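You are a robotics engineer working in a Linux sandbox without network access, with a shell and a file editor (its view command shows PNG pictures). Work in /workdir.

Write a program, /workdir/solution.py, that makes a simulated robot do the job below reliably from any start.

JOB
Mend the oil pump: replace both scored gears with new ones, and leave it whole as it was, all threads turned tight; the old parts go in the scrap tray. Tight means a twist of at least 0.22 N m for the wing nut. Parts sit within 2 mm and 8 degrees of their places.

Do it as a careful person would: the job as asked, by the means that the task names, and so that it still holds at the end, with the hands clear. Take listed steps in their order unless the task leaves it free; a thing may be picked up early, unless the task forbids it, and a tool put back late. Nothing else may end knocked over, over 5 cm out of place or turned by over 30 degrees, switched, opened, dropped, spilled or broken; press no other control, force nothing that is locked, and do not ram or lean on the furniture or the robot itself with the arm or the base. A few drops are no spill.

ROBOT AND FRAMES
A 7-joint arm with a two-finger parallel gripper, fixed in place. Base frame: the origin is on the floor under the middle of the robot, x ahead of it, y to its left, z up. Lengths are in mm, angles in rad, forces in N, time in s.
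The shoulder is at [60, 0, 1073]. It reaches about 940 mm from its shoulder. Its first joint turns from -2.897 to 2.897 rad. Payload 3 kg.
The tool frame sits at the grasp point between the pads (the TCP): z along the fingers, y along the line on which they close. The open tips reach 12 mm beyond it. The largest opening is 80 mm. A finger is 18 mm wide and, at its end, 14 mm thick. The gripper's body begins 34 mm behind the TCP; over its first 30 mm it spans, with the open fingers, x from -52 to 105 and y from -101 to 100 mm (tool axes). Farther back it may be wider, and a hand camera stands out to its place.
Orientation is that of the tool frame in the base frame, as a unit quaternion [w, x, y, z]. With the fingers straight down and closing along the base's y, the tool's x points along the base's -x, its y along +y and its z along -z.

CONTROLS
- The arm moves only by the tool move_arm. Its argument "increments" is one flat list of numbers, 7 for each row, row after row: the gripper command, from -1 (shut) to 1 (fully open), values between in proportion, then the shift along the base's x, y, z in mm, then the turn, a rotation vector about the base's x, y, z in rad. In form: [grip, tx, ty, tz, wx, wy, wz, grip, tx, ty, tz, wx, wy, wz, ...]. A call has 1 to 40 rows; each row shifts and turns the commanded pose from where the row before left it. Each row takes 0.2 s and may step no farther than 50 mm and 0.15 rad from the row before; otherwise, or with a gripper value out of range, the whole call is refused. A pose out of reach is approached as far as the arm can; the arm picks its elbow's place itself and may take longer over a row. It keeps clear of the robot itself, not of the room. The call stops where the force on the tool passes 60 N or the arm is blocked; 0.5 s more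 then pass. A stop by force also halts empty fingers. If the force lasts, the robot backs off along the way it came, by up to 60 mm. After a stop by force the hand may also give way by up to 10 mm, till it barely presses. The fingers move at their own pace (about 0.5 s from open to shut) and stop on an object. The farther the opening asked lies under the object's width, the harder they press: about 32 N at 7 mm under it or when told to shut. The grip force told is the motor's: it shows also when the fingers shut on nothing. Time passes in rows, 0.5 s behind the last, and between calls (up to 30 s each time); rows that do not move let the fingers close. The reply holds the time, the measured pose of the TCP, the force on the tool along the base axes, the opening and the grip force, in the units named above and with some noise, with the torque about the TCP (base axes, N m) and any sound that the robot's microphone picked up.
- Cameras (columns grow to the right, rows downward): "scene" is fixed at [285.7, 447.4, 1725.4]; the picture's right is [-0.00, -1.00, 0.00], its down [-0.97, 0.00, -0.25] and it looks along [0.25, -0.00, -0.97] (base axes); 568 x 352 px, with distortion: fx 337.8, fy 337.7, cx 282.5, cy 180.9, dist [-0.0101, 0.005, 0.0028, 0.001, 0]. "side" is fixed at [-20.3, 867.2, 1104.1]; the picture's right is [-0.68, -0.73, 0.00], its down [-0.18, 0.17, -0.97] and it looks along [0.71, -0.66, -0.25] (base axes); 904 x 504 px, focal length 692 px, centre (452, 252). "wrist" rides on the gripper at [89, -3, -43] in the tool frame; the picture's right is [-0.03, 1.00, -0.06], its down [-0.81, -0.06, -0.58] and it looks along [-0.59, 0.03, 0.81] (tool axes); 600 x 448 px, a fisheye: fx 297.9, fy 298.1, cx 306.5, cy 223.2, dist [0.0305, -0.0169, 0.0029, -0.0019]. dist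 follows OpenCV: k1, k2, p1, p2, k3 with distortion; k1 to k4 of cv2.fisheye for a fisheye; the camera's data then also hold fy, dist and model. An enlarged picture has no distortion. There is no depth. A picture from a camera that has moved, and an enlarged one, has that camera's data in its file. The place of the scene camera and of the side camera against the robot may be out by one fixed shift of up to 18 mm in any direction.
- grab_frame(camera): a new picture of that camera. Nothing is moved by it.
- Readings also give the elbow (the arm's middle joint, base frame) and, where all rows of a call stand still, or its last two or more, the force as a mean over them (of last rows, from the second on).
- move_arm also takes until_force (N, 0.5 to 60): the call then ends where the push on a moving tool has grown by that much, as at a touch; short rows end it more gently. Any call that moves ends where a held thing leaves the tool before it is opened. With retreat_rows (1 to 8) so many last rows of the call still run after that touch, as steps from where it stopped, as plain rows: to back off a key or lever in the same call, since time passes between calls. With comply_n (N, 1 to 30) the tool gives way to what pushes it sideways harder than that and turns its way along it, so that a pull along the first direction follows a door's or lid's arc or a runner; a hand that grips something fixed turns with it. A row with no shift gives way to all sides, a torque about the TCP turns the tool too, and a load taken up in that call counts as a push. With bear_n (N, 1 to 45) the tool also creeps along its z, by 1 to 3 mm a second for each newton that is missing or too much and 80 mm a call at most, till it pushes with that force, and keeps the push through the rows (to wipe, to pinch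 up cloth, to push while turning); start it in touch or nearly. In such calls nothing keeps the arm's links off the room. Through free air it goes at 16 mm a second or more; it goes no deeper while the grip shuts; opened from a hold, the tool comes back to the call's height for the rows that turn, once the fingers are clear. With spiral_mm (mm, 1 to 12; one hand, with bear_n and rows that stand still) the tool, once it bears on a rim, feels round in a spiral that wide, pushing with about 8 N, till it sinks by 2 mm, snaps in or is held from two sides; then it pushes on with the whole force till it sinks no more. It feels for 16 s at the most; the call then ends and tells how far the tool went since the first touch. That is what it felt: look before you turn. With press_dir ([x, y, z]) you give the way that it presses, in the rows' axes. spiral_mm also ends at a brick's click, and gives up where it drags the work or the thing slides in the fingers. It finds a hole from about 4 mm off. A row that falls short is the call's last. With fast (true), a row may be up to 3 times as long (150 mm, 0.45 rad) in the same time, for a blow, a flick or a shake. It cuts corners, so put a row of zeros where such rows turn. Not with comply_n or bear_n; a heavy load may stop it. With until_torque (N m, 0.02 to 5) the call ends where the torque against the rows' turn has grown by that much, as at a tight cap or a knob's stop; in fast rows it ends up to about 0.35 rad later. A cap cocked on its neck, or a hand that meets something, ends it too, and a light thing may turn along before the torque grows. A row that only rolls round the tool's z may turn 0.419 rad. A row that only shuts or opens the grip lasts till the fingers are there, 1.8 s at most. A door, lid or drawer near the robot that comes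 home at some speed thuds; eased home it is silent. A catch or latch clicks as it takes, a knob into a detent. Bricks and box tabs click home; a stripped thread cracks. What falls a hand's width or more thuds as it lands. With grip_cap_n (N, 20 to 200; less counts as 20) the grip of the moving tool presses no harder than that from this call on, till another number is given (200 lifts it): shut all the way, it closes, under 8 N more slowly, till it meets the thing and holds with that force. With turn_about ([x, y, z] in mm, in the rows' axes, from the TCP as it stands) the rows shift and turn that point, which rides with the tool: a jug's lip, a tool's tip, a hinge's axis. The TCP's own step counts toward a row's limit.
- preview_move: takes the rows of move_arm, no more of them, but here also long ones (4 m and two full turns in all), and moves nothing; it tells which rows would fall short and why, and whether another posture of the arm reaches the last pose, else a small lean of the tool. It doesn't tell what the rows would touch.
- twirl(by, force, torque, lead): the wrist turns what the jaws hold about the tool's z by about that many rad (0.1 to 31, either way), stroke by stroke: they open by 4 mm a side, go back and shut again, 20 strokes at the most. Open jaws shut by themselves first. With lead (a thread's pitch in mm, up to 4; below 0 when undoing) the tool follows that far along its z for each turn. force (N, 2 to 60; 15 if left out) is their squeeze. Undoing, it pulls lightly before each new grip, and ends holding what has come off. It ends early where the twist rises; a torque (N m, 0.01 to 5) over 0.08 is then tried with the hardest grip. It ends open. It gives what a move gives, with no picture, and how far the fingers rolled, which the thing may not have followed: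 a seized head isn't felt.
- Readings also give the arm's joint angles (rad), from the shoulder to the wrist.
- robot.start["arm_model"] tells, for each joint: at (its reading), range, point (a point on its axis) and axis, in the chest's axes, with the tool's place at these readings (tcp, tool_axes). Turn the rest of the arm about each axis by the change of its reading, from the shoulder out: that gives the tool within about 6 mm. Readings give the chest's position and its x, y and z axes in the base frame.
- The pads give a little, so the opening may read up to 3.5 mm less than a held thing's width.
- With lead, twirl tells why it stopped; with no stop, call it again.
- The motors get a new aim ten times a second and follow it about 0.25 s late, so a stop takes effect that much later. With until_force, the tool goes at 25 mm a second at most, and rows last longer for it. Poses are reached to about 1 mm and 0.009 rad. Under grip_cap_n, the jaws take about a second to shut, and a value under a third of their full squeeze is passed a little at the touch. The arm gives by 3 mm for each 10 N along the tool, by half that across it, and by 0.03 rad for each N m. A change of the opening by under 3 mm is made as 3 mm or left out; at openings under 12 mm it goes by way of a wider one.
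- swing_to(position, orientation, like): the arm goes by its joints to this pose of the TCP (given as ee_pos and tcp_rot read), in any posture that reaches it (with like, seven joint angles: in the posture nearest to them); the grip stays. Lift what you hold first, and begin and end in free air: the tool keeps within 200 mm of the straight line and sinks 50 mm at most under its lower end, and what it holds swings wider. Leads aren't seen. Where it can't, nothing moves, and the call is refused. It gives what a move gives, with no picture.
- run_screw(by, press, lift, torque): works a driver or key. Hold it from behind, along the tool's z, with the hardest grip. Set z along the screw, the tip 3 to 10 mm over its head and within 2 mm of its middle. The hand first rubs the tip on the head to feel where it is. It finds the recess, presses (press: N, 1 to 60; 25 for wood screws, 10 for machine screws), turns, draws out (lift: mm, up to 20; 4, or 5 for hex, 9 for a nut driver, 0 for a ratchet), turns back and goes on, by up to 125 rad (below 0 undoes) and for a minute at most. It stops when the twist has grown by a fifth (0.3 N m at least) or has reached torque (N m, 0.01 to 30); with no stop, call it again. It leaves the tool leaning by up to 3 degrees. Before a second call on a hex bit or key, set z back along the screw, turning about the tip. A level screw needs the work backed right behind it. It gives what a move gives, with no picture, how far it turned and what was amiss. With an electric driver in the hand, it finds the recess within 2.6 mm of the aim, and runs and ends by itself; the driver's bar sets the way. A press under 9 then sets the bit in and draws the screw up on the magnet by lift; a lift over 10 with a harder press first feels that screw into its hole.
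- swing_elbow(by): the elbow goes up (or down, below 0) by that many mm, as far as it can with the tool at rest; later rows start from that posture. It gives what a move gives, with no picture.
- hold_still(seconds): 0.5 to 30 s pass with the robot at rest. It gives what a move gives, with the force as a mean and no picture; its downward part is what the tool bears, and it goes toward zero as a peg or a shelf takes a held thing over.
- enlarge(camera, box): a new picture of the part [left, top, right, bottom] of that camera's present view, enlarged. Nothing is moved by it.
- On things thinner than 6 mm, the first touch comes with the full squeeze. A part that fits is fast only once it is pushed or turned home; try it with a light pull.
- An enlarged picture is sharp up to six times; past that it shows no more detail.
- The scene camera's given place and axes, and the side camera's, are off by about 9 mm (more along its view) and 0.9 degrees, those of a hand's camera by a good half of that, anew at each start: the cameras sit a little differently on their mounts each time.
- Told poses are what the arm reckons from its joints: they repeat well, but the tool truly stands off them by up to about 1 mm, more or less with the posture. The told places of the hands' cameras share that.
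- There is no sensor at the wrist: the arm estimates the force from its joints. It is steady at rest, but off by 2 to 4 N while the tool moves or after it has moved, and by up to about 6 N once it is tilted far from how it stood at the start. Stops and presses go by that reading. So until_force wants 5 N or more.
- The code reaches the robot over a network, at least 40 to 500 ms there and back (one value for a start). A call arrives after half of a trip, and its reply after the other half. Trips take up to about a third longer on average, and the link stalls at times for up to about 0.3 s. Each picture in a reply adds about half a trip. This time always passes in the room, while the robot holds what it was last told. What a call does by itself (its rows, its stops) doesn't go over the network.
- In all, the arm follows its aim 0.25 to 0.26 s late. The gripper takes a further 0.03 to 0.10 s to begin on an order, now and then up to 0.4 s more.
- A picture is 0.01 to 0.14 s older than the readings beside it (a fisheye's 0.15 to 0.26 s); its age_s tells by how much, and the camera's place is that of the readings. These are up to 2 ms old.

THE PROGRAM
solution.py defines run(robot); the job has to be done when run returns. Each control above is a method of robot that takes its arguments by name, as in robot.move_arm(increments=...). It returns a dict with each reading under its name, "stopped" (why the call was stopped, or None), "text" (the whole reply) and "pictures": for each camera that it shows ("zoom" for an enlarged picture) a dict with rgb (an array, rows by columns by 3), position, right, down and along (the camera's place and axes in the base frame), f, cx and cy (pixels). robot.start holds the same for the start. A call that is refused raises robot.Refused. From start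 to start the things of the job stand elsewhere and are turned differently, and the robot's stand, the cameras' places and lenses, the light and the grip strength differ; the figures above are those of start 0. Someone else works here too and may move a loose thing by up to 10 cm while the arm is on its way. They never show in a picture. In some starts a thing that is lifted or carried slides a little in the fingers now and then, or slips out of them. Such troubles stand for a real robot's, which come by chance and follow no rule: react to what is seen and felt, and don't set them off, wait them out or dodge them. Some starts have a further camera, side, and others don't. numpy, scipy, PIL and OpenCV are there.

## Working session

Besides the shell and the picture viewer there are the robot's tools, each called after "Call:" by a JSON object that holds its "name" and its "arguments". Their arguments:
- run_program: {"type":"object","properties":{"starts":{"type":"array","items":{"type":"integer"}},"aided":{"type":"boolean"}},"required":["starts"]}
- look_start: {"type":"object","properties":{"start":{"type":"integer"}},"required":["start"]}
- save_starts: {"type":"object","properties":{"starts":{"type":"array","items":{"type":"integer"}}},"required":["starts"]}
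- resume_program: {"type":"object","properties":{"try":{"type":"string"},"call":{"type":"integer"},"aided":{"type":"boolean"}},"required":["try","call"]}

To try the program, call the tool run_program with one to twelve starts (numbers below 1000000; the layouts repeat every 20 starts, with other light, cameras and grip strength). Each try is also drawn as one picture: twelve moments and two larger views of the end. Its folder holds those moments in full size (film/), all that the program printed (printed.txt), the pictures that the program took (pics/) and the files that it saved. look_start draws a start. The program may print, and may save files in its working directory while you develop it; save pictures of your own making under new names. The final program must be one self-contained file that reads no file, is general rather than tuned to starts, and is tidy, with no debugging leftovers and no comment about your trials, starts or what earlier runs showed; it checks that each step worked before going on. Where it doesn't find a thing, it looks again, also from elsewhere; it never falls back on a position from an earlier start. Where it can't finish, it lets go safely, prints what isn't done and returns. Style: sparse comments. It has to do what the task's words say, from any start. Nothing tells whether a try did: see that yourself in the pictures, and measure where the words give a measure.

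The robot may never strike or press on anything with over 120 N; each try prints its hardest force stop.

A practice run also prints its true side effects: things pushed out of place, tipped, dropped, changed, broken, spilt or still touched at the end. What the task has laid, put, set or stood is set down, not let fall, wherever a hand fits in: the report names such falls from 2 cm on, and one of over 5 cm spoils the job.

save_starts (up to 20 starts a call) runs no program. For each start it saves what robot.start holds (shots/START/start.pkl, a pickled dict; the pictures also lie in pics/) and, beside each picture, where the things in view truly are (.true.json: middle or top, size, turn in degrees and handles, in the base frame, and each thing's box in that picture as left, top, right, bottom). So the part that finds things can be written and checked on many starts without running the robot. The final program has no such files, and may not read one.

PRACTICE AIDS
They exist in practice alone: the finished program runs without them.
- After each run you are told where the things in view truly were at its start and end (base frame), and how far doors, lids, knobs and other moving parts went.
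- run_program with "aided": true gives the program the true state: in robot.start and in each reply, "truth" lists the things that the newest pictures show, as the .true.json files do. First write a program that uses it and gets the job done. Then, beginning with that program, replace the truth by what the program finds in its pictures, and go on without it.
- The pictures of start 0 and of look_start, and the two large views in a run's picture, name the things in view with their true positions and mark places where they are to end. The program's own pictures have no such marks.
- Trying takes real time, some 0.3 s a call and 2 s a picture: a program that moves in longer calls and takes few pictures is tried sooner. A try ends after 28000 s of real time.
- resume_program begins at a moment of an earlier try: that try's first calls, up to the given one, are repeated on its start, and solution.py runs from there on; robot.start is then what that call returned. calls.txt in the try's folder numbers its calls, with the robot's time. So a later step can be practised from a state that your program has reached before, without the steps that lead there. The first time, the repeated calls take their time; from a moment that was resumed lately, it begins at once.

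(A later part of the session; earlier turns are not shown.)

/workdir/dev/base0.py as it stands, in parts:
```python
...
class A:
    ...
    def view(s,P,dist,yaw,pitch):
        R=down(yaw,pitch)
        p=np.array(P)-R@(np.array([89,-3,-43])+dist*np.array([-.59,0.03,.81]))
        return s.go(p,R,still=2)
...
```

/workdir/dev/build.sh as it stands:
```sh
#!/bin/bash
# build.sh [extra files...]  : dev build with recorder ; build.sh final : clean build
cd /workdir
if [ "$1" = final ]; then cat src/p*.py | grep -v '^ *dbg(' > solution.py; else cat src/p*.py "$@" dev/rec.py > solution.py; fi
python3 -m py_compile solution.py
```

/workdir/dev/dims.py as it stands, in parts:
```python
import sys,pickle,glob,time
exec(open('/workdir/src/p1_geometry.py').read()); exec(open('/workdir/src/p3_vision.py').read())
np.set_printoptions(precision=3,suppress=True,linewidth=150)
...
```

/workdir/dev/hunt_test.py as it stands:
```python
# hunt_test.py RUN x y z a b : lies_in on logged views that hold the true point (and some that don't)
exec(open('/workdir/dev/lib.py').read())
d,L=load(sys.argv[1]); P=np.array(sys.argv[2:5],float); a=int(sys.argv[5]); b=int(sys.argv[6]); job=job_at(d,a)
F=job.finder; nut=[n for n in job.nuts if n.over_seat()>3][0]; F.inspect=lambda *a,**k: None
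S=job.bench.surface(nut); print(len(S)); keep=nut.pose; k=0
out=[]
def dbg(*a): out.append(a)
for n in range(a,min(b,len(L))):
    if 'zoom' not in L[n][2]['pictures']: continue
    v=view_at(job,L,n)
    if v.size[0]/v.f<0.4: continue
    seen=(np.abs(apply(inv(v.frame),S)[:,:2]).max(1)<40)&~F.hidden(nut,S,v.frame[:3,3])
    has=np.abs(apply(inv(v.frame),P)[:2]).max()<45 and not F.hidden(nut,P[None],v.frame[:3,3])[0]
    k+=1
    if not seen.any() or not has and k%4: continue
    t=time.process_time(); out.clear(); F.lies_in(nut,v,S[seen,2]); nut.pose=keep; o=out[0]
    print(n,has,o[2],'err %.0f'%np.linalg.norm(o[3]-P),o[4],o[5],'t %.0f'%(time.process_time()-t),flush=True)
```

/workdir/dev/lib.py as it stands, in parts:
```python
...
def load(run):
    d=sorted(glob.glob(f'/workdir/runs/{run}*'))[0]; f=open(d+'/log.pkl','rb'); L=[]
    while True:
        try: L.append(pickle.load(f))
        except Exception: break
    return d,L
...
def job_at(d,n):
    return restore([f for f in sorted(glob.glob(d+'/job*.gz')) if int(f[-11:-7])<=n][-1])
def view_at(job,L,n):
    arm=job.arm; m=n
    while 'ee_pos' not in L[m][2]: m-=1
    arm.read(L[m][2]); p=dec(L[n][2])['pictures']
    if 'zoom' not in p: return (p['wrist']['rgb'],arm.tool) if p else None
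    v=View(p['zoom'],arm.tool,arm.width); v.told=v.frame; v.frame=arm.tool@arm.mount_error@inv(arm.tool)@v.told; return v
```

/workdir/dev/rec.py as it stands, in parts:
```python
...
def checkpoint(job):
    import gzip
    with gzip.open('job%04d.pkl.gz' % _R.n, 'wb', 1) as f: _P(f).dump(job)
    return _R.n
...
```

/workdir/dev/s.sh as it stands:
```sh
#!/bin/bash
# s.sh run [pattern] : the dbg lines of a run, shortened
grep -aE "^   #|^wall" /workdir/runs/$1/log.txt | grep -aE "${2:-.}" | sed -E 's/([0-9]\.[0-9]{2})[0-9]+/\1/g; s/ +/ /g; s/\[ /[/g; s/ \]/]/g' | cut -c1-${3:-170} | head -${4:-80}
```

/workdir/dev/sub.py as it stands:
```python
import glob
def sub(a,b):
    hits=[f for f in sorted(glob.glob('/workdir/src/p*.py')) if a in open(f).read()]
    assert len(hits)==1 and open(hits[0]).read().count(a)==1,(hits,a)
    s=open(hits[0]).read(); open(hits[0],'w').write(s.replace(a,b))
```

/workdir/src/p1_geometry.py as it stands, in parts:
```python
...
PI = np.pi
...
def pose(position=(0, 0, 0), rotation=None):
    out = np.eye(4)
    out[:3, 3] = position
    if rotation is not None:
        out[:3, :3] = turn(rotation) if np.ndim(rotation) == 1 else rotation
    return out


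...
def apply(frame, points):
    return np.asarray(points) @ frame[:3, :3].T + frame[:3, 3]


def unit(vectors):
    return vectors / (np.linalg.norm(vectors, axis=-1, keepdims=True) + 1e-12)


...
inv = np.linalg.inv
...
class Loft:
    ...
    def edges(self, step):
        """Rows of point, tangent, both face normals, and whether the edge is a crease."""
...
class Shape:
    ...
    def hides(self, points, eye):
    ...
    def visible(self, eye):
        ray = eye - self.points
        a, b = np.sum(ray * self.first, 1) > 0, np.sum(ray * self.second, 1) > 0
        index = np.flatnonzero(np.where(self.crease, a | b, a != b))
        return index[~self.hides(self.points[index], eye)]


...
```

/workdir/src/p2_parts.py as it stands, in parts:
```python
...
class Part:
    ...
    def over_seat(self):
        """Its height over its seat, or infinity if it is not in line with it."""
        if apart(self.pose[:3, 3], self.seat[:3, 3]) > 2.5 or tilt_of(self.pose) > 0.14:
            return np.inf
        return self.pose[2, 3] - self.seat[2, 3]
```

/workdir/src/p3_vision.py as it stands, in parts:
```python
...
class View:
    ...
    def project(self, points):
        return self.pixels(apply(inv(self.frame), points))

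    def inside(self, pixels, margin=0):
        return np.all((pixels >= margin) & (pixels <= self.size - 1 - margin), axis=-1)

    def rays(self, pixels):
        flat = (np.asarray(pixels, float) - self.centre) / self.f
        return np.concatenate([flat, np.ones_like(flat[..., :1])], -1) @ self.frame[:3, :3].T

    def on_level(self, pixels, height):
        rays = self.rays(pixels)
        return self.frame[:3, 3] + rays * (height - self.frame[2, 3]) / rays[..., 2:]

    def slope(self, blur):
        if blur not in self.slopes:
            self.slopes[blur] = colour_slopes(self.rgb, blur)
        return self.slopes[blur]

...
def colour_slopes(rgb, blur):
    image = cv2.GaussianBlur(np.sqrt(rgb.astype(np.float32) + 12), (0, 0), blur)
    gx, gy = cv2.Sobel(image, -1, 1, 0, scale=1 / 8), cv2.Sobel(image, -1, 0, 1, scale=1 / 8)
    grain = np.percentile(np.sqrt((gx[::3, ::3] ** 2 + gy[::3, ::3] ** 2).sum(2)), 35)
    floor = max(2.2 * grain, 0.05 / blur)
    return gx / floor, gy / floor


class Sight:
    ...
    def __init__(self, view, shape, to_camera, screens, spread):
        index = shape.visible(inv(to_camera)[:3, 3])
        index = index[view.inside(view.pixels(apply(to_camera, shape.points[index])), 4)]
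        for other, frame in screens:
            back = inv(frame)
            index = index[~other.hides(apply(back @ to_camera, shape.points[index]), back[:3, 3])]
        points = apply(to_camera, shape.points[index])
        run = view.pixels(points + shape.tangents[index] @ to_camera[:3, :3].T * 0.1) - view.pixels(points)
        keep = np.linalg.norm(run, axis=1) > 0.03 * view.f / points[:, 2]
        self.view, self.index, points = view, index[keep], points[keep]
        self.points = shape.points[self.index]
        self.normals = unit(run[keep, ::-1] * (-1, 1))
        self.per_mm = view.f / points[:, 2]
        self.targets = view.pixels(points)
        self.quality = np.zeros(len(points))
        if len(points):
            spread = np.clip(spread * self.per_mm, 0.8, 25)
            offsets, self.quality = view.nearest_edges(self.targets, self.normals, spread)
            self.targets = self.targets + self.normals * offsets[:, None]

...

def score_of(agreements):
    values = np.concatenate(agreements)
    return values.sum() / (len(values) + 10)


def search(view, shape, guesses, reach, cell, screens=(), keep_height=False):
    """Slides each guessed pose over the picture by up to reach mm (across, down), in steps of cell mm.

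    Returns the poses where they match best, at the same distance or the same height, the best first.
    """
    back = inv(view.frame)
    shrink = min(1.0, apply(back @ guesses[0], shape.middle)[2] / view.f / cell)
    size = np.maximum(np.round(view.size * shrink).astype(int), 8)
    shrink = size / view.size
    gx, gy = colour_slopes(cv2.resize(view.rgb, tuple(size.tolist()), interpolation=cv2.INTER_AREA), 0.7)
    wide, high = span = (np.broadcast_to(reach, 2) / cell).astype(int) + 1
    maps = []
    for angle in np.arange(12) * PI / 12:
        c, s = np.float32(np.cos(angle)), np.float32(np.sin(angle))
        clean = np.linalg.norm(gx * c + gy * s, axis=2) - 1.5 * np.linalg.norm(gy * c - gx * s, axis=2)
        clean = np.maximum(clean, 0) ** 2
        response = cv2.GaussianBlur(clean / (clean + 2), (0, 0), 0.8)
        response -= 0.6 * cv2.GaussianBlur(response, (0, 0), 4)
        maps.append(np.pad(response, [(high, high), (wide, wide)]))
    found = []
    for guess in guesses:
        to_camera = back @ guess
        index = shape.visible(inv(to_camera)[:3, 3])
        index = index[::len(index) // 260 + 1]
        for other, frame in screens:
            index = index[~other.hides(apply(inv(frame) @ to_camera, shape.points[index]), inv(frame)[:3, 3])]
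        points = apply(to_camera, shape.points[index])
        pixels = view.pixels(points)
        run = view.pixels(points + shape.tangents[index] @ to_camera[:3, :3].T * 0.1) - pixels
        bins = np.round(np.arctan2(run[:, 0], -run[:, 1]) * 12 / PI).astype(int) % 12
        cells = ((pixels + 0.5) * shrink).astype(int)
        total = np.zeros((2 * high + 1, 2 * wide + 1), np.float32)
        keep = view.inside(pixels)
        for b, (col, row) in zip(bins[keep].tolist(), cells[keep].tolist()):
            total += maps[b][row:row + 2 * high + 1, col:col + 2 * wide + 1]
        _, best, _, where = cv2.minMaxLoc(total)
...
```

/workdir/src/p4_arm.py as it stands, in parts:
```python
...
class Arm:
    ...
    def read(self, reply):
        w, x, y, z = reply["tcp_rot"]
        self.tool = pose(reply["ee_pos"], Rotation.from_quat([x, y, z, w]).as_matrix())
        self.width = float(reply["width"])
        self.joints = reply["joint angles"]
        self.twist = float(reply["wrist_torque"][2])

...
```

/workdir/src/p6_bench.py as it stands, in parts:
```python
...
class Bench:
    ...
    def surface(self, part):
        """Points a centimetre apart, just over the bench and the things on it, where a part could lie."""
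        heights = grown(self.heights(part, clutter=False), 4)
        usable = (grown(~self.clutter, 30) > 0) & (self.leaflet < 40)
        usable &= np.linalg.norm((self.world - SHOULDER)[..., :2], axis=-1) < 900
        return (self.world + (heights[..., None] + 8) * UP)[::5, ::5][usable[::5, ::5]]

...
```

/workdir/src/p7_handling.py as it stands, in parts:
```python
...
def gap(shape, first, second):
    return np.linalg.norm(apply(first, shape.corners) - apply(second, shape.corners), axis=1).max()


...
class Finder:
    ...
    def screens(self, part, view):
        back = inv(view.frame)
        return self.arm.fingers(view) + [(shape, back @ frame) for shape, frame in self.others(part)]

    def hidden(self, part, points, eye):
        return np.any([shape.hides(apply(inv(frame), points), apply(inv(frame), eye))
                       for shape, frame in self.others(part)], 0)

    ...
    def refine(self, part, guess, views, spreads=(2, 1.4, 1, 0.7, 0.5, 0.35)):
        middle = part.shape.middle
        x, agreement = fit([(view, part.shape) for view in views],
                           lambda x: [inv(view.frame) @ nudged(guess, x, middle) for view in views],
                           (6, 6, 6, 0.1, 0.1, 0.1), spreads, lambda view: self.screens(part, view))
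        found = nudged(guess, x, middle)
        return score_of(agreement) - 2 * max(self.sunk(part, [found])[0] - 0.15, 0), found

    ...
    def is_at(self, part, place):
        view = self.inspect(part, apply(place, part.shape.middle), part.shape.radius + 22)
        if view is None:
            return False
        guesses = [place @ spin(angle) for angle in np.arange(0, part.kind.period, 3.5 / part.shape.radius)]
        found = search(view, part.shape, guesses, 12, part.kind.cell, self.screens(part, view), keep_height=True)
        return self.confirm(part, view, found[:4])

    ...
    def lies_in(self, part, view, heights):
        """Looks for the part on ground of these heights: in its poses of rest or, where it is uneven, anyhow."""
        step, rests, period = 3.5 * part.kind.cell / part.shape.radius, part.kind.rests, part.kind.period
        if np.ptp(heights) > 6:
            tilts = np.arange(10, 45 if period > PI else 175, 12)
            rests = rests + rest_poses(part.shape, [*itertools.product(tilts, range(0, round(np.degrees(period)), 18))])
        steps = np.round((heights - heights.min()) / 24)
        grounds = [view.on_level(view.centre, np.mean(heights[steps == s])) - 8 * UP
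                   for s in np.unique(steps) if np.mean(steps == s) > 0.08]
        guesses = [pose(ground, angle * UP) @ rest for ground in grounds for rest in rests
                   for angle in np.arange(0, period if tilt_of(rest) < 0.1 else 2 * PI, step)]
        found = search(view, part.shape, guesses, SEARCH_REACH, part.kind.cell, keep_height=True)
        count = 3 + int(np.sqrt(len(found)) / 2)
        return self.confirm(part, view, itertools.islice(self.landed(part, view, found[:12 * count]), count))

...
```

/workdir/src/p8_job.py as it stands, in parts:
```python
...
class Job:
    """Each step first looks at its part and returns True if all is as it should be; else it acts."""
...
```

View /workdir/v/a.png

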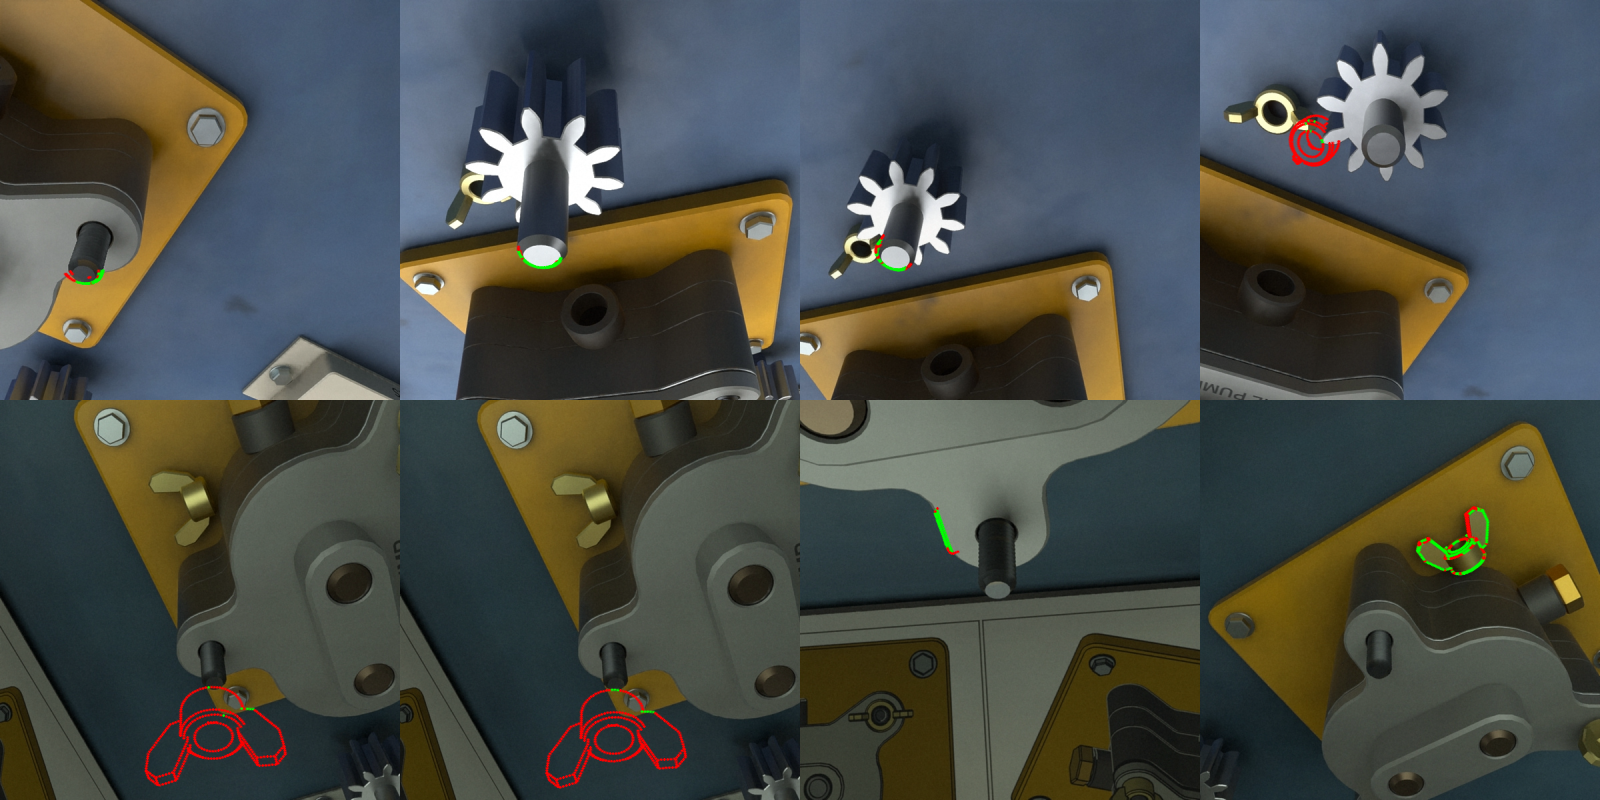

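```bash
cd /workdir && cat > /tmp/o.py <<'E'
exec(open('/workdir/dev/lib.py').read())
def dbg(*a): pass
d,L=load('018_start101'); job=job_at(d,170); F=job.finder; nut=[n for n in job.nuts if n.over_seat()>3][0]; F.inspect=lambda *a,**k: None
S=job.bench.surface(nut); P=np.array([785,333,758.])
v=view_at(job,L,301); seen=(np.abs(apply(inv(v.frame),S)[:,:2]).max(1)<40)&~F.hidden(nut,S,v.frame[:3,3]); F.lies_in(nut,v,S[seen,2]); T=nut.pose
_s=search
def search(view,shape,g,*a,**k):
    r=_s(view,shape,g,*a,**k); print('levels',np.unique(np.round([apply(x,shape.corners)[:,2].min()-job.bench.level for x in g])),'ranks',[(i,round(gap(shape,x,T))) for i,x in enumerate(r) if np.linalg.norm(apply(x,shape.middle)-P)<12][:10],len(r)); return r
for n in (171,210,295):
    v=view_at(job,L,n); seen=(np.abs(apply(inv(v.frame),S)[:,:2]).max(1)<40)&~F.hidden(nut,S,v.frame[:3,3])
    print(n,apply(inv(v.frame),P),F.refine(nut,T,[v])[0],np.unique(np.round(S[seen,2]-job.bench.level-8),return_counts=True))
    F.lies_in(nut,v,S[seen,2])
E
python3 /tmp/o.py
```

```text
171 [ -8.71 -42.69 185.25] 0.3705893264148315 (array([ 0.,  9., 10., 12., 69., 70., 84., 87., 88.]), array([14,  7,  8,  1,  9, 17,  2,  2,  6]))
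levels [ 5. 71. 88.] ranks [(141, 23), (300, 17), (302, 19), (313, 17), (340, 25), (342, 24), (362, 22), (390, 19), (406, 15), (428, 24)] 16908
210 [ 32.27 -30.76 240.63] 0.47413253423932794 (array([ 0.,  9., 10., 69., 70., 80., 86., 87., 88., 90.]), array([22, 13,  6, 12, 17,  1,  1,  2, 17,  3]))
levels [ 4. 70. 88.] ranks [(808, 30), (851, 22), (968, 33), (1053, 32), (1368, 33), (1689, 28), (1904, 22), (2098, 33), (2170, 21), (2241, 34)] 16908
295 [ 22.02 -29.56 193.49] 0.5722274602720413 (array([ 9., 10., 69., 70., 84., 87., 88.]), array([14,  3,  6, 13,  2,  2,  2]))
levels [ 9. 74.] ranks [(0, 10), (2, 11), (3, 12), (5, 13), (11, 9), (17, 12), (19, 7), (21, 19), (22, 20), (24, 9)] 11272
```

```bash
cd /workdir && cat > /tmp/e.py <<'E'
exec(open('/workdir/dev/sub.py').read())
s=open('/workdir/src/p3_vision.py').read()
a=s.index('def score_of(')
sub(s[a:],'''def score_of(agreements):
    values = np.concatenate(agreements)
    return values.sum() / (max(len(values), 150) + 10)


def search(view, shape, guesses, reach, cell, screens=(), on_ground=False):
    """Slides each guessed pose over the picture by up to reach mm (across, down), in steps of cell mm.

    Returns the poses where they match best, the best first. They keep their distance or, on the
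    ground, their height. The edges of the screens count for nothing.
    """
    back, eye = inv(view.frame), view.frame[:3, 3]
    shrink = min(1.0, apply(back @ guesses[0], shape.middle)[2] / view.f / cell)
    size = np.maximum(np.round(view.size * shrink).astype(int), 8)
    shrink = size / view.size

    def marks(thing, to_camera, covers, most):
        """The direction (one of twelve), row and column of a shape's visible edges."""
        index = thing.visible(inv(to_camera)[:3, 3])
        _, _, pixels, run = view.edges_of(thing, index[::len(index) // most + 1], to_camera, covers)
        cols, rows = ((pixels + 0.5) * shrink).astype(int).T
        return np.round(np.arctan2(run[:, 0], -run[:, 1]) * 12 / PI).astype(int) % 12, rows, cols

    explained = np.zeros((12, size[1], size[0]), np.uint8)
    for i, (thing, frame) in enumerate(screens):
        explained[marks(thing, frame, screens[:i] + screens[i + 1:], 10000)] = 1
    gx, gy = colour_slopes(cv2.resize(view.rgb, tuple(size.tolist()), interpolation=cv2.INTER_AREA), 0.7)
    wide, high = span = (np.broadcast_to(reach, 2) / cell).astype(int) + 1
    maps = []
    for way in range(12):
        c, s = np.float32(np.cos(way * PI / 12)), np.float32(np.sin(way * PI / 12))
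        clean = np.linalg.norm(gx * c + gy * s, axis=2) - 1.5 * np.linalg.norm(gy * c - gx * s, axis=2)
        clean[cv2.dilate(explained[[way - 1, way, way - 11]].max(0), np.ones((3, 3), np.uint8)) > 0] = 0
        clean = np.maximum(clean, 0) ** 2
        response = cv2.GaussianBlur(clean / (clean + 2), (0, 0), 0.8)
        response -= 0.6 * cv2.GaussianBlur(response, (0, 0), 4)
        maps.append(np.pad(response, [(high, high), (wide, wide)]))
    found = []
    for guess in guesses:
        ways, rows, cols = marks(shape, back @ guess, () if on_ground else screens, 260)
        total = np.zeros((2 * high + 1, 2 * wide + 1), np.float32)
        for way, row, col in zip(ways.tolist(), rows.tolist(), cols.tolist()):
            total += maps[way][row:row + 2 * high + 1, col:col + 2 * wide + 1]
        _, best, _, where = cv2.minMaxLoc(total)
        middle = apply(guess, shape.middle)
        pixel = view.project(middle) + (np.array(where) - span) / shrink
        target = (view.on_level(pixel, middle[2]) if on_ground
                  else eye + unit(view.rays(pixel)) * np.linalg.norm(middle - eye))
        found.append((best / (len(ways) + 20), pose(target - middle) @ guess))
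    return [guess for _, guess in sorted(found, key=lambda item: -item[0])]

''')
sub('''    def slope(self, blur):''','''    def edges_of(self, shape, index, to_camera, screens):
        """Of these edge samples, the ones in plain view: index, place in the camera, pixel, and run per mm."""
        points = apply(to_camera, shape.points[index])
        keep = self.inside(self.pixels(points), 4)
        for other, frame in screens:
            back = inv(frame)
            keep[keep] = ~other.hides(apply(back, points[keep]), back[:3, 3])
        index, points = index[keep], points[keep]
        pixels = self.pixels(points)
        ahead = self.pixels(points + shape.tangents[index] @ to_camera[:3, :3].T * 0.1)
        return index, points, pixels, (ahead - pixels) / 0.1

    def slope(self, blur):''')
s=open('/workdir/src/p3_vision.py').read()
a=s.index('        index = shape.visible(inv(to_camera)[:3, 3])\n        index = index[view.inside('); b=s.index('        self.points = shape.points[self.index]')
sub(s[a:b],'''        index, points, pixels, run = view.edges_of(shape, shape.visible(inv(to_camera)[:3, 3]), to_camera, screens)
        keep = np.linalg.norm(run, axis=1) > 0.3 * view.f / points[:, 2]
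''')
sub('''        self.points = shape.points[self.index]
        self.normals = unit(run[keep, ::-1] * (-1, 1))
        self.per_mm = view.f / points[:, 2]
        self.targets = view.pixels(points)
        self.quality = np.zeros(len(points))
        if len(points):
''','''        self.view, self.points, self.targets = view, shape.points[index[keep]], pixels[keep]
        self.normals = unit(run[keep, ::-1] * (-1, 1))
        self.per_mm = view.f / points[keep, 2]
        self.quality = np.zeros(len(self.points))
        if keep.any():
''')
sub('''12, part.kind.cell, self.screens(part, view), keep_height=True)''','''12, part.kind.cell, self.screens(part, view))''')
sub('''SEARCH_REACH, part.kind.cell, keep_height=True)''','''SEARCH_REACH, part.kind.cell, self.screens(part, view), True)''')
E
python3 /tmp/e.py; grep -n "\.index" src/*.py; (python3 dev/hunt_test.py 018_start207 547 267 744 160 310 > /tmp/h1 2>&1 &  python3 dev/hunt_test.py 018_start101 785 333 758 163 330 > /tmp/h2 2>&1; wait; cat /tmp/h1 /tmp/h2); cat dev/ih_test.py
```

```text
5342
179 False 0.42 err 306 56.7 [0.03] t 30
194 False 0.5 err 204 71.2 [0.] t 22
209 False 0.28 err 226 153.0 [0.] t 15
221 True 0.39 err 75 91.2 [0.11] t 16
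227 False 0.36 err 61 155.9 [0.] t 15
248 False 0.44 err 192 32.6 [0.] t 22
275 False 0.44 err 297 46.7 [0.01] t 22
302 False 0.34 err 87 60.4 [0.] t 22
4255
171 True 0.5 err 4 87.4 [0.13] t 22
183 False 0.35 err 211 116.3 [0.01] t 15
189 True 0.5 err 4 89.3 [0.14] t 23
198 False 0.4 err 217 72.8 [0.] t 15
210 True 0.46 err 98 115.9 [0.] t 21
213 False 0.44 err 43 100.2 [0.02] t 22
228 False 0.59 err 78 138.1 [0.02] t 29
249 False 0.43 err 33 83.2 [0.] t 14
267 False 0.62 err 43 91.3 [0.] t 7
289 False 0.26 err 61 45.7 [0.] t 9
295 True 0.58 err 3 88.9 [0.05] t 15
301 True 0.77 err 2 90.4 [0.] t 15
307 True 0.72 err 1 90.0 [0.] t 15
313 True 0.78 err 2 90.4 [0.] t 15
exec(open('/workdir/dev/lib.py').read())
IH=pickle.load(open('/workdir/dev/ih.pkl','rb')); rng=np.random.default_rng(int(sys.argv[1])); cache={}
last=[]
def dbg(*a): last[:]=a
bad=0;N=0;t=time.time();errs=[]
for (run,n),(name,true,s) in IH.items():
    if run not in cache: cache={run:load(run)}
    d,L=cache[run]; job=job_at(d,n); v=view_at(job,L,n); job.bench.parts=[]
    part=job.nuts[0] if 'nut' in name else job.cover if 'cover' in name else job.old[0]
    job.arm.look=lambda *a:v
    for k in range(3):
        a=rng.uniform(0,2*PI); r=rng.uniform(2,10); p=rng.normal()*0.12; sp=rng.normal()*0.06*(name!='cover')
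        job.pilot.held=part; job.pilot.in_hand=pose((r*np.cos(a),0,r*np.sin(a)))@tipped(p)@true@spin(sp)
        ok=job.finder.check_in_hand(); N+=1
        e=min(np.abs(apply(tw,part.shape.corners)-apply(true,part.shape.corners)).max() for tw in part.twins(job.pilot.in_hand)); errs.append(e)
        if not ok or e>1: bad+=1; print(run,n,name,ok,'slide',np.array([r*np.cos(a),r*np.sin(a),np.degrees(p),np.degrees(sp)]).round(),'err',e.round(1),last[2:4],round(s,2))
print(bad,N,np.median(errs),time.time()-t)
```

```bash
cd /workdir && cat > dev/drop_any.py <<'E'

DROP_P = {"wing nut": 0.0, "cover": 0.6, "scored gear": 0.5, "new gear": 0.5}
_rng = None
_send = Arm.send
def _dropping(self, rows, **options):
    global _rng
    import sys
    caller = sys._getframe(1)
    if _rng is None: _rng = np.random.default_rng(int(abs(self.robot.start["ee_pos"][1]) * 10))
    if caller.f_code.co_name == "travel" and caller.f_locals["self"].held and len(rows) > 6:
        pilot = caller.f_locals["self"]; part = pilot.held
        if _rng.random() < DROP_P[part.name] * 0.6 ** getattr(part, "drops", 0):
            part.drops = getattr(part, "drops", 0) + 1
            cut = int(_rng.integers(1, len(rows) - 2))
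            _send(self, rows[:cut])
            dbg("DROP", part.name, apply(inv(pilot.bench.pump) @ self.tool, pilot.in_hand[:3, 3]), checkpoint(_job))
            self.opening = self.width + 14; _send(self, [self.row()] * 2)
            self.opening = 0; _send(self, [self.row()] * 2)
            rows = rows[cut:]
    return _send(self, rows, **options)
Arm.send = _dropping
_init = Job.__init__
def _keep(self, robot):
    global _job
    _job = self; _init(self, robot)
Job.__init__ = _keep
E
dev/build.sh dev/drop_any.py && du -sh runs && df -h . | tail -1
```

```text
3.9G	runs
/dev/vda        252G  5.4G   76G   7% /
```

Call:
{"name": "run_program", "arguments": {"starts": [100,102,103,104,106,108,109,110], "aided": true}}

```text
start 100: the program ran to its end; ended at 1298 s after 1072 calls; force stops 0; side effects: none; picture: runs/019_start100/film.png
truly, at the start (base frame, mm): new gear middle [400.0, 470.0, 771.0], turned 60.0 degrees; new gear middle [568.0, 471.0, 759.0], turned -136.0 degrees; pump cover middle [619.0, 347.0, 816.0], turned -49.0 degrees; wing nut middle [557.0, 358.0, 821.0], turned -49.0 degrees; wing nut middle [622.0, 283.0, 821.0], turned 151.0 degrees; wing nut middle [649.0, 373.0, 822.0], turned 23.0 degrees; scored gear middle [602.0, 356.0, 798.0], turned -49.0 degrees; scored gear middle [626.0, 329.0, 798.0], turned -31.0 degrees; scrap tray top [810.0, 146.0, 744.0], turned -65.0 degrees
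truly, at the end (base frame, mm): new gear middle [400.0, 470.0, 771.0], turned 60.0 degrees; new gear middle [602.0, 485.0, 760.0], turned -74.0 degrees; pump cover middle [679.0, 205.0, 752.0], turned -128.0 degrees; wing nut middle [439.0, 345.0, 750.0], turned -119.0 degrees; wing nut middle [651.0, 144.0, 750.0], turned 10.0 degrees; wing nut middle [570.0, 173.0, 750.0], turned -149.0 degrees; scored gear middle [787.0, 169.0, 775.0], turned -96.0 degrees; scored gear middle [826.0, 118.0, 775.0], turned -45.0 degrees; scrap tray top [812.0, 146.0, 744.0], turned -66.0 degrees; leaflet middle [777.0, 571.0, 876.0], turned -68.0 degrees; scrap tray middle [812.0, 146.0, 758.0], turned -66.0 degrees
Stopped: the new gear cannot be gripped where it is. Not done: fit new gear 1; fit new gear 2; put the cover back; fit and tighten wing nut 1; fit and tighten wing nut 2; fit and tighten wing nut 3; see that scored gear 1 is still in the tray; see that scored gear 2 is still in the tray.

start 102: the program ran to its end; ended at 1507 s after 1009 calls; force stops 0; side effects: none; picture: runs/019_start102/film.png
truly, at the start (base frame, mm): new gear middle [231.0, 548.0, 768.0], turned -177.0 degrees; new gear middle [435.0, 675.0, 768.0], turned 180.0 degrees; pump cover middle [518.0, 386.0, 810.0], turned -40.0 degrees; wing nut middle [459.0, 387.0, 815.0], turned -143.0 degrees; wing nut middle [531.0, 328.0, 814.0], turned -40.0 degrees; wing nut middle [542.0, 415.0, 815.0], turned -123.0 degrees; scrap tray top [721.0, 220.0, 743.0], turned -49.0 degrees
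truly, at the end (base frame, mm): new gear middle [501.0, 392.0, 794.0], turned 141.0 degrees; new gear middle [527.0, 371.0, 794.0], turned -94.0 degrees; pump cover middle [519.0, 386.0, 810.0], turned -39.0 degrees; wing nut middle [459.0, 387.0, 814.0], turned -150.0 degrees; wing nut middle [531.0, 328.0, 814.0], turned -144.0 degrees; wing nut middle [542.0, 415.0, 814.0], turned -146.0 degrees; scored gear middle [701.0, 223.0, 762.0], turned -60.0 degrees; scored gear middle [755.0, 205.0, 771.0], turned 9.0 degrees; scrap tray top [721.0, 220.0, 743.0], turned -49.0 degrees; scrap tray middle [721.0, 220.0, 756.0], turned -49.0 degrees; leaflet middle [737.0, 586.0, 872.0], turned -28.0 degrees
The pump is mended.

start 103: the program ran to its end; ended at 1795 s after 1019 calls; force stops 0; side effects: none; picture: runs/019_start103/film.png
truly, at the start (base frame, mm): new gear middle [433.0, 607.0, 776.0], turned 62.0 degrees; new gear middle [629.0, 562.0, 776.0], turned -4.0 degrees; pump cover middle [667.0, 415.0, 819.0], turned -42.0 degrees; wing nut middle [607.0, 419.0, 825.0], turned -16.0 degrees; wing nut middle [677.0, 356.0, 823.0], turned -42.0 degrees; wing nut middle [693.0, 443.0, 824.0], turned -42.0 degrees; scored gear middle [650.0, 422.0, 803.0], turned -42.0 degrees; scored gear middle [675.0, 399.0, 803.0], turned -24.0 degrees; scrap tray top [881.0, 225.0, 752.0], turned -44.0 degrees
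truly, at the end (base frame, mm): new gear middle [650.0, 422.0, 803.0], turned 29.0 degrees; new gear middle [595.0, 573.0, 766.0], turned 157.0 degrees; pump cover middle [405.0, 497.0, 759.0], turned -121.0 degrees; wing nut middle [493.0, 446.0, 757.0], turned -134.0 degrees; wing nut middle [683.0, 229.0, 757.0], turned -105.0 degrees; wing nut middle [495.0, 365.0, 757.0], turned -119.0 degrees; scored gear middle [871.0, 235.0, 776.0], turned -121.0 degrees; scored gear middle [919.0, 194.0, 776.0], turned -126.0 degrees; scrap tray top [900.0, 229.0, 752.0], turned -43.0 degrees; leaflet middle [918.0, 536.0, 878.0], turned -41.0 degrees
Stopped: the open fingers met something. Not done: fit new gear 2; put the cover back; fit and tighten wing nut 1; fit and tighten wing nut 2; fit and tighten wing nut 3; see that scored gear 1 is still in the tray; see that scored gear 2 is still in the tray.

start 104: the program ran to its end; ended at 1939 s after 1020 calls; force stops 0; side effects: none; picture: runs/019_start104/film.png
truly, at the start (base frame, mm): new gear middle [495.0, 639.0, 777.0], turned 158.0 degrees; new gear middle [417.0, 400.0, 777.0], turned 155.0 degrees; pump cover middle [574.0, 394.0, 820.0], turned -44.0 degrees; wing nut middle [514.0, 399.0, 826.0], turned -29.0 degrees; wing nut middle [582.0, 334.0, 825.0], turned -176.0 degrees; wing nut middle [601.0, 421.0, 826.0], turned 82.0 degrees; scored gear middle [557.0, 401.0, 804.0], turned -44.0 degrees; scored gear middle [582.0, 377.0, 804.0], turned -26.0 degrees; scrap tray top [770.0, 206.0, 752.0], turned -29.0 degrees
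truly, at the end (base frame, mm): new gear middle [557.0, 401.0, 804.0], turned 136.0 degrees; new gear middle [582.0, 377.0, 804.0], turned -170.0 degrees; pump cover middle [574.0, 394.0, 820.0], turned -44.0 degrees; wing nut middle [514.0, 399.0, 824.0], turned -101.0 degrees; wing nut middle [582.0, 334.0, 824.0], turned -115.0 degrees; wing nut middle [601.0, 421.0, 824.0], turned -119.0 degrees; scored gear middle [735.0, 211.0, 771.0], turned 0.0 degrees; scored gear middle [795.0, 174.0, 781.0], turned -36.0 degrees; scrap tray top [774.0, 204.0, 752.0], turned -31.0 degrees; scrap tray middle [774.0, 204.0, 764.0], turned -31.0 degrees; leaflet middle [752.0, 614.0, 871.0], turned -41.0 degrees
The pump is mended.

start 106: the program ran to its end; ended at 800 s after 472 calls; force stops 0; side effects: none; picture: runs/019_start106/film.png
truly, at the start (base frame, mm): new gear middle [459.0, 216.0, 770.0], turned 66.0 degrees; new gear middle [415.0, 483.0, 770.0], turned 88.0 degrees; pump cover middle [517.0, 352.0, 815.0], turned -47.0 degrees; wing nut middle [455.0, 361.0, 821.0], turned 141.0 degrees; wing nut middle [522.0, 289.0, 821.0], turned 42.0 degrees; wing nut middle [546.0, 380.0, 822.0], turned -130.0 degrees; scored gear middle [500.0, 361.0, 798.0], turned -47.0 degrees; scored gear middle [525.0, 335.0, 798.0], turned -29.0 degrees; scrap tray top [731.0, 147.0, 744.0], turned -53.0 degrees; scrap tray middle [731.0, 147.0, 757.0], turned -53.0 degrees
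truly, at the end (base frame, mm): new gear middle [459.0, 216.0, 770.0], turned 66.0 degrees; new gear middle [415.0, 483.0, 770.0], turned 88.0 degrees; pump cover middle [487.0, 367.0, 840.0], turned -55.0 degrees; wing nut middle [344.0, 394.0, 750.0], turned 45.0 degrees; wing nut middle [551.0, 177.0, 750.0], turned -14.0 degrees; wing nut middle [495.0, 521.0, 750.0], turned 59.0 degrees; scored gear middle [500.0, 361.0, 798.0], turned -47.0 degrees; scored gear middle [525.0, 335.0, 798.0], turned -29.0 degrees; scrap tray top [731.0, 147.0, 744.0], turned -53.0 degrees
Stopped: the arm was stopped on its way. Not done: take off the cover; put scored gear 1 in the scrap tray; put scored gear 2 in the scrap tray; fit new gear 1; fit new gear 2; put the cover back; fit and tighten wing nut 1; fit and tighten wing nut 2; fit and tighten wing nut 3; see that scored gear 1 is still in the tray; see that scored gear 2 is still in the tray.

start 108: the program ran to its end; ended at 731 s after 456 calls; force stops 0; side effects: none; picture: runs/019_start108/film.png
truly, at the start (base frame, mm): new gear middle [310.0, 771.0, 766.0], turned -110.0 degrees; new gear middle [392.0, 413.0, 766.0], turned 56.0 degrees; pump cover middle [527.0, 418.0, 810.0], turned -43.0 degrees; wing nut middle [465.0, 422.0, 815.0], turned -43.0 degrees; wing nut middle [536.0, 356.0, 817.0], turned -11.0 degrees; wing nut middle [554.0, 446.0, 816.0], turned 17.0 degrees; scored gear middle [510.0, 425.0, 793.0], turned -43.0 degrees; scored gear middle [536.0, 401.0, 793.0], turned -25.0 degrees; scrap tray top [733.0, 239.0, 739.0], turned -60.0 degrees; scrap tray middle [733.0, 239.0, 752.0], turned -60.0 degrees
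truly, at the end (base frame, mm): new gear middle [310.0, 771.0, 766.0], turned -110.0 degrees; new gear middle [392.0, 413.0, 766.0], turned 56.0 degrees; pump cover middle [342.0, 446.0, 748.0], turned -82.0 degrees; wing nut middle [472.0, 500.0, 744.0], turned -156.0 degrees; wing nut middle [561.0, 243.0, 746.0], turned 45.0 degrees; wing nut middle [485.0, 242.0, 746.0], turned 46.0 degrees; scored gear middle [510.0, 425.0, 793.0], turned -43.0 degrees; scored gear middle [535.0, 401.0, 793.0], turned -25.0 degrees; scrap tray top [733.0, 239.0, 739.0], turned -60.0 degrees; leaflet middle [585.0, 640.0, 874.0], turned -45.0 degrees; scrap tray middle [733.0, 239.0, 752.0], turned -60.0 degrees
Stopped: the scored gear cannot be gripped where it is. Not done: put scored gear 1 in the scrap tray; put scored gear 2 in the scrap tray; fit new gear 1; fit new gear 2; put the cover back; fit and tighten wing nut 1; fit and tighten wing nut 2; fit and tighten wing nut 3; see that scored gear 1 is still in the tray; see that scored gear 2 is still in the tray.

start 109: the program ran to its end; ended at 631 s after 419 calls; force stops 0; side effects: none; picture: runs/019_start109/film.png
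truly, at the start (base frame, mm): new gear middle [411.0, 650.0, 762.0], turned 175.0 degrees; new gear middle [568.0, 492.0, 762.0], turned 22.0 degrees; pump cover middle [519.0, 356.0, 805.0], turned -49.0 degrees; wing nut middle [459.0, 367.0, 809.0], turned -49.0 degrees; wing nut middle [521.0, 296.0, 812.0], turned 56.0 degrees; wing nut middle [547.0, 381.0, 809.0], turned -49.0 degrees; scored gear middle [502.0, 365.0, 788.0], turned -49.0 degrees; scored gear middle [525.0, 339.0, 788.0], turned -31.0 degrees; scrap tray top [729.0, 183.0, 737.0], turned -45.0 degrees
truly, at the end (base frame, mm): new gear middle [411.0, 650.0, 762.0], turned 175.0 degrees; new gear middle [568.0, 492.0, 762.0], turned 22.0 degrees; pump cover middle [518.0, 356.0, 805.0], turned -49.0 degrees; wing nut middle [347.0, 405.0, 742.0], turned 45.0 degrees; wing nut middle [545.0, 180.0, 742.0], turned 45.0 degrees; wing nut middle [547.0, 381.0, 818.0], turned 164.0 degrees; scored gear middle [502.0, 365.0, 788.0], turned -49.0 degrees; scored gear middle [525.0, 339.0, 788.0], turned -30.0 degrees; scrap tray top [729.0, 183.0, 737.0], turned -45.0 degrees; leaflet middle [710.0, 596.0, 874.0], turned -52.0 degrees; scrap tray middle [729.0, 183.0, 751.0], turned -45.0 degrees
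Stopped: the hand was stopped while it turned a wing nut. Not done: take off wing nut 3; take off the cover; put scored gear 1 in the scrap tray; put scored gear 2 in the scrap tray; fit new gear 1; fit new gear 2; put the cover back; fit and tighten wing nut 1; fit and tighten wing nut 2; fit and tighten wing nut 3; see that scored gear 1 is still in the tray; see that scored gear 2 is still in the tray.

start 110: the program ran to its end; ended at 981 s after 754 calls; force stops 0; side effects: op idler worn was dropped, not set down; op cover was dropped, not set down; picture: runs/019_start110/film.png
truly, at the start (base frame, mm): new gear middle [294.0, 465.0, 762.0], turned -37.0 degrees; new gear middle [339.0, 374.0, 762.0], turned 142.0 degrees; pump cover middle [507.0, 390.0, 807.0], turned -40.0 degrees; wing nut middle [443.0, 392.0, 814.0], turned 83.0 degrees; wing nut middle [519.0, 328.0, 813.0], turned -46.0 degrees; wing nut middle [533.0, 421.0, 814.0], turned -179.0 degrees; scored gear middle [489.0, 397.0, 790.0], turned -40.0 degrees; scrap tray top [745.0, 220.0, 735.0], turned -38.0 degrees
truly, at the end (base frame, mm): new gear middle [294.0, 465.0, 762.0], turned -37.0 degrees; new gear middle [339.0, 374.0, 762.0], turned 142.0 degrees; pump cover middle [597.0, 157.0, 744.0], turned -147.0 degrees; wing nut middle [458.0, 217.0, 742.0], turned -134.0 degrees; wing nut middle [559.0, 220.0, 742.0], turned -134.0 degrees; wing nut middle [506.0, 161.0, 742.0], turned -149.0 degrees; scored gear middle [715.0, 230.0, 766.0], turned -84.0 degrees; scored gear middle [828.0, 405.0, 751.0], turned -76.0 degrees; scrap tray top [751.0, 215.0, 735.0], turned -42.0 degrees; scrap tray middle [751.0, 215.0, 748.0], turned -42.0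 degrees; leaflet middle [574.0, 672.0, 871.0], turned -45.0 degrees
Stopped: the scored gear cannot be gripped where it is. Not done: put scored gear 2 in the scrap tray; fit new gear 1; fit new gear 2; put the cover back; fit and tighten wing nut 1; fit and tighten wing nut 2; fit and tighten wing nut 3; see that scored gear 1 is still in the tray; see that scored gear 2 is still in the tray.
```

```bash
cd /workdir && dev/s.sh 019_start109 "STEP|MISHAP|confirm|undo" 120 200 | tail -32; n=$(grep -anE "MISHAP" runs/019_start109/log.txt | head -1 | cut -d: -f1); sed -n "$((n-14)),$((n+1))p" runs/019_start109/log.txt | sed -E 's/<take_off.* p\[/ p[/' | cut -c1-260
```

```text
 # undo 6.52
 # undo 7.14
 # undo 7.77
 # undo 8.39
 # undo 9.02
 # undo 9.64
 # undo 10.27
 # confirm wing nut 0.83 [149.78 -90.01 1.06] 0.0 93.9 [0.]
 # STEP take off wing nut 3 268
 # confirm wing nut 0.85 [0.75 44.14 68.46] 0.6 -180.0 [0.]
 # undo 1.42
 # undo 2.05
 # undo 2.67
 # undo 3.30
 # undo 3.92
 # undo 4.55
 # undo 5.17
 # undo 5.80
 # undo 6.42
 # undo 7.05
 # undo 7.67
 # undo 8.30
 # undo 8.92
 # undo 9.55
 # undo 10.17
 # MISHAP the hand was stopped while it turned a wing nut
 # confirm wing nut 0.79 [0.73 43.87 76.95] 1.4 -147.5 [0.]
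 # MISHAP the hand was stopped while it turned a wing nut
 # confirm wing nut 0.78 [0.72 43.97 76.8] 1.5 -147.4 [0.]
 # MISHAP the hand was stopped while it turned a wing nut
 # confirm wing nut 0.79 [0.68 43.71 76.93] 1.4 -147.4 [0.]
 # MISHAP the hand was stopped while it turned a wing nut
367 t558 move _dropping<move<settle<reach_in<take<undo p[546.8,381.7,848.5] F[0.6,-0.9,0.4] Tz-0.16 w25.6 q7 1.201  
368 t560 move _dropping<move<reach_in<take<undo p[546.7,381.7,826.5] F[0.6,0.0,1.1] Tz0.05 w25.6 q7 1.208 {'until_force': 12} 
369 t561 move _dropping<correct<reach_in<take<undo p[546.8,381.6,825.5] F[0.2,-0.1,0.0] Tz0.14 w25.6 q7 1.208  
370 t562 move _dropping<grip<take<undo p[546.7,381.1,825.5] F[-0.4,-2.0,0.5] Tz0.15 w13.6 q7 1.208  
371 t564 move _dropping<stroke<undo p[547.9,380.9,826.7] F[2.0,-2.1,0.6] Tz-0.05 w13.6 q7 -1.635  
   # undo 10.179673697673593
372 t565 move _dropping<move<shift<comes_off<undo p[547.6,381.0,829.1] F[3.0,-2.7,-0.3] Tz-0.17 w13.6 q7 -1.634  
373 t566 move _dropping<move<shift<comes_off<undo p[547.6,380.9,826.9] F[3.8,-2.8,0.6] Tz0.03 w13.6 q7 -1.632  
374 t567 move _dropping<let_go<undo p[546.6,380.4,848.0] F[0.3,0.2,0.4] Tz-0.13 w25.6 q7 -1.649  
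375 t569 move _dropping<move<settle<reach_in<take<undo p[547.4,381.9,848.3] F[1.3,0.5,0.4] Tz-0.05 w25.6 q7 1.208  
376 t571 move _dropping<move<reach_in<take<undo p[547.0,381.6,826.4] F[0.4,-0.2,0.6] Tz0.09 w25.6 q7 1.213 {'until_force': 12} 
377 t572 move _dropping<grip<take<undo p[546.8,381.4,826.2] F[-0.1,-2.2,0.6] Tz0.09 w13.6 q7 1.213  
378 t574 move _dropping<stroke<undo p[555.9,361.5,825.1] F[-3.7,-9.2,1.2] Tz0.14 w0.0 q7 -1.155  ['stopped in row 7: the held thing left the tool; the commanded pose is now the measured one']
379 t576 move _dropping<let_go<undo p[556.5,364.1,846.7] F[0.6,0.5,0.7] Tz0.05 w25.0 q7 -1.173  
   # MISHAP the hand was stopped while it turned a wing nut
380 t578 swin raise_elbow<attempt<work p[556.2,364.8,846.9] F[0.1,0.1,0.3] Tz-0.13 w25.0 q7 -1.445 {'by': 300} ['out of reach, approached as far as the arm can: row 1']
```

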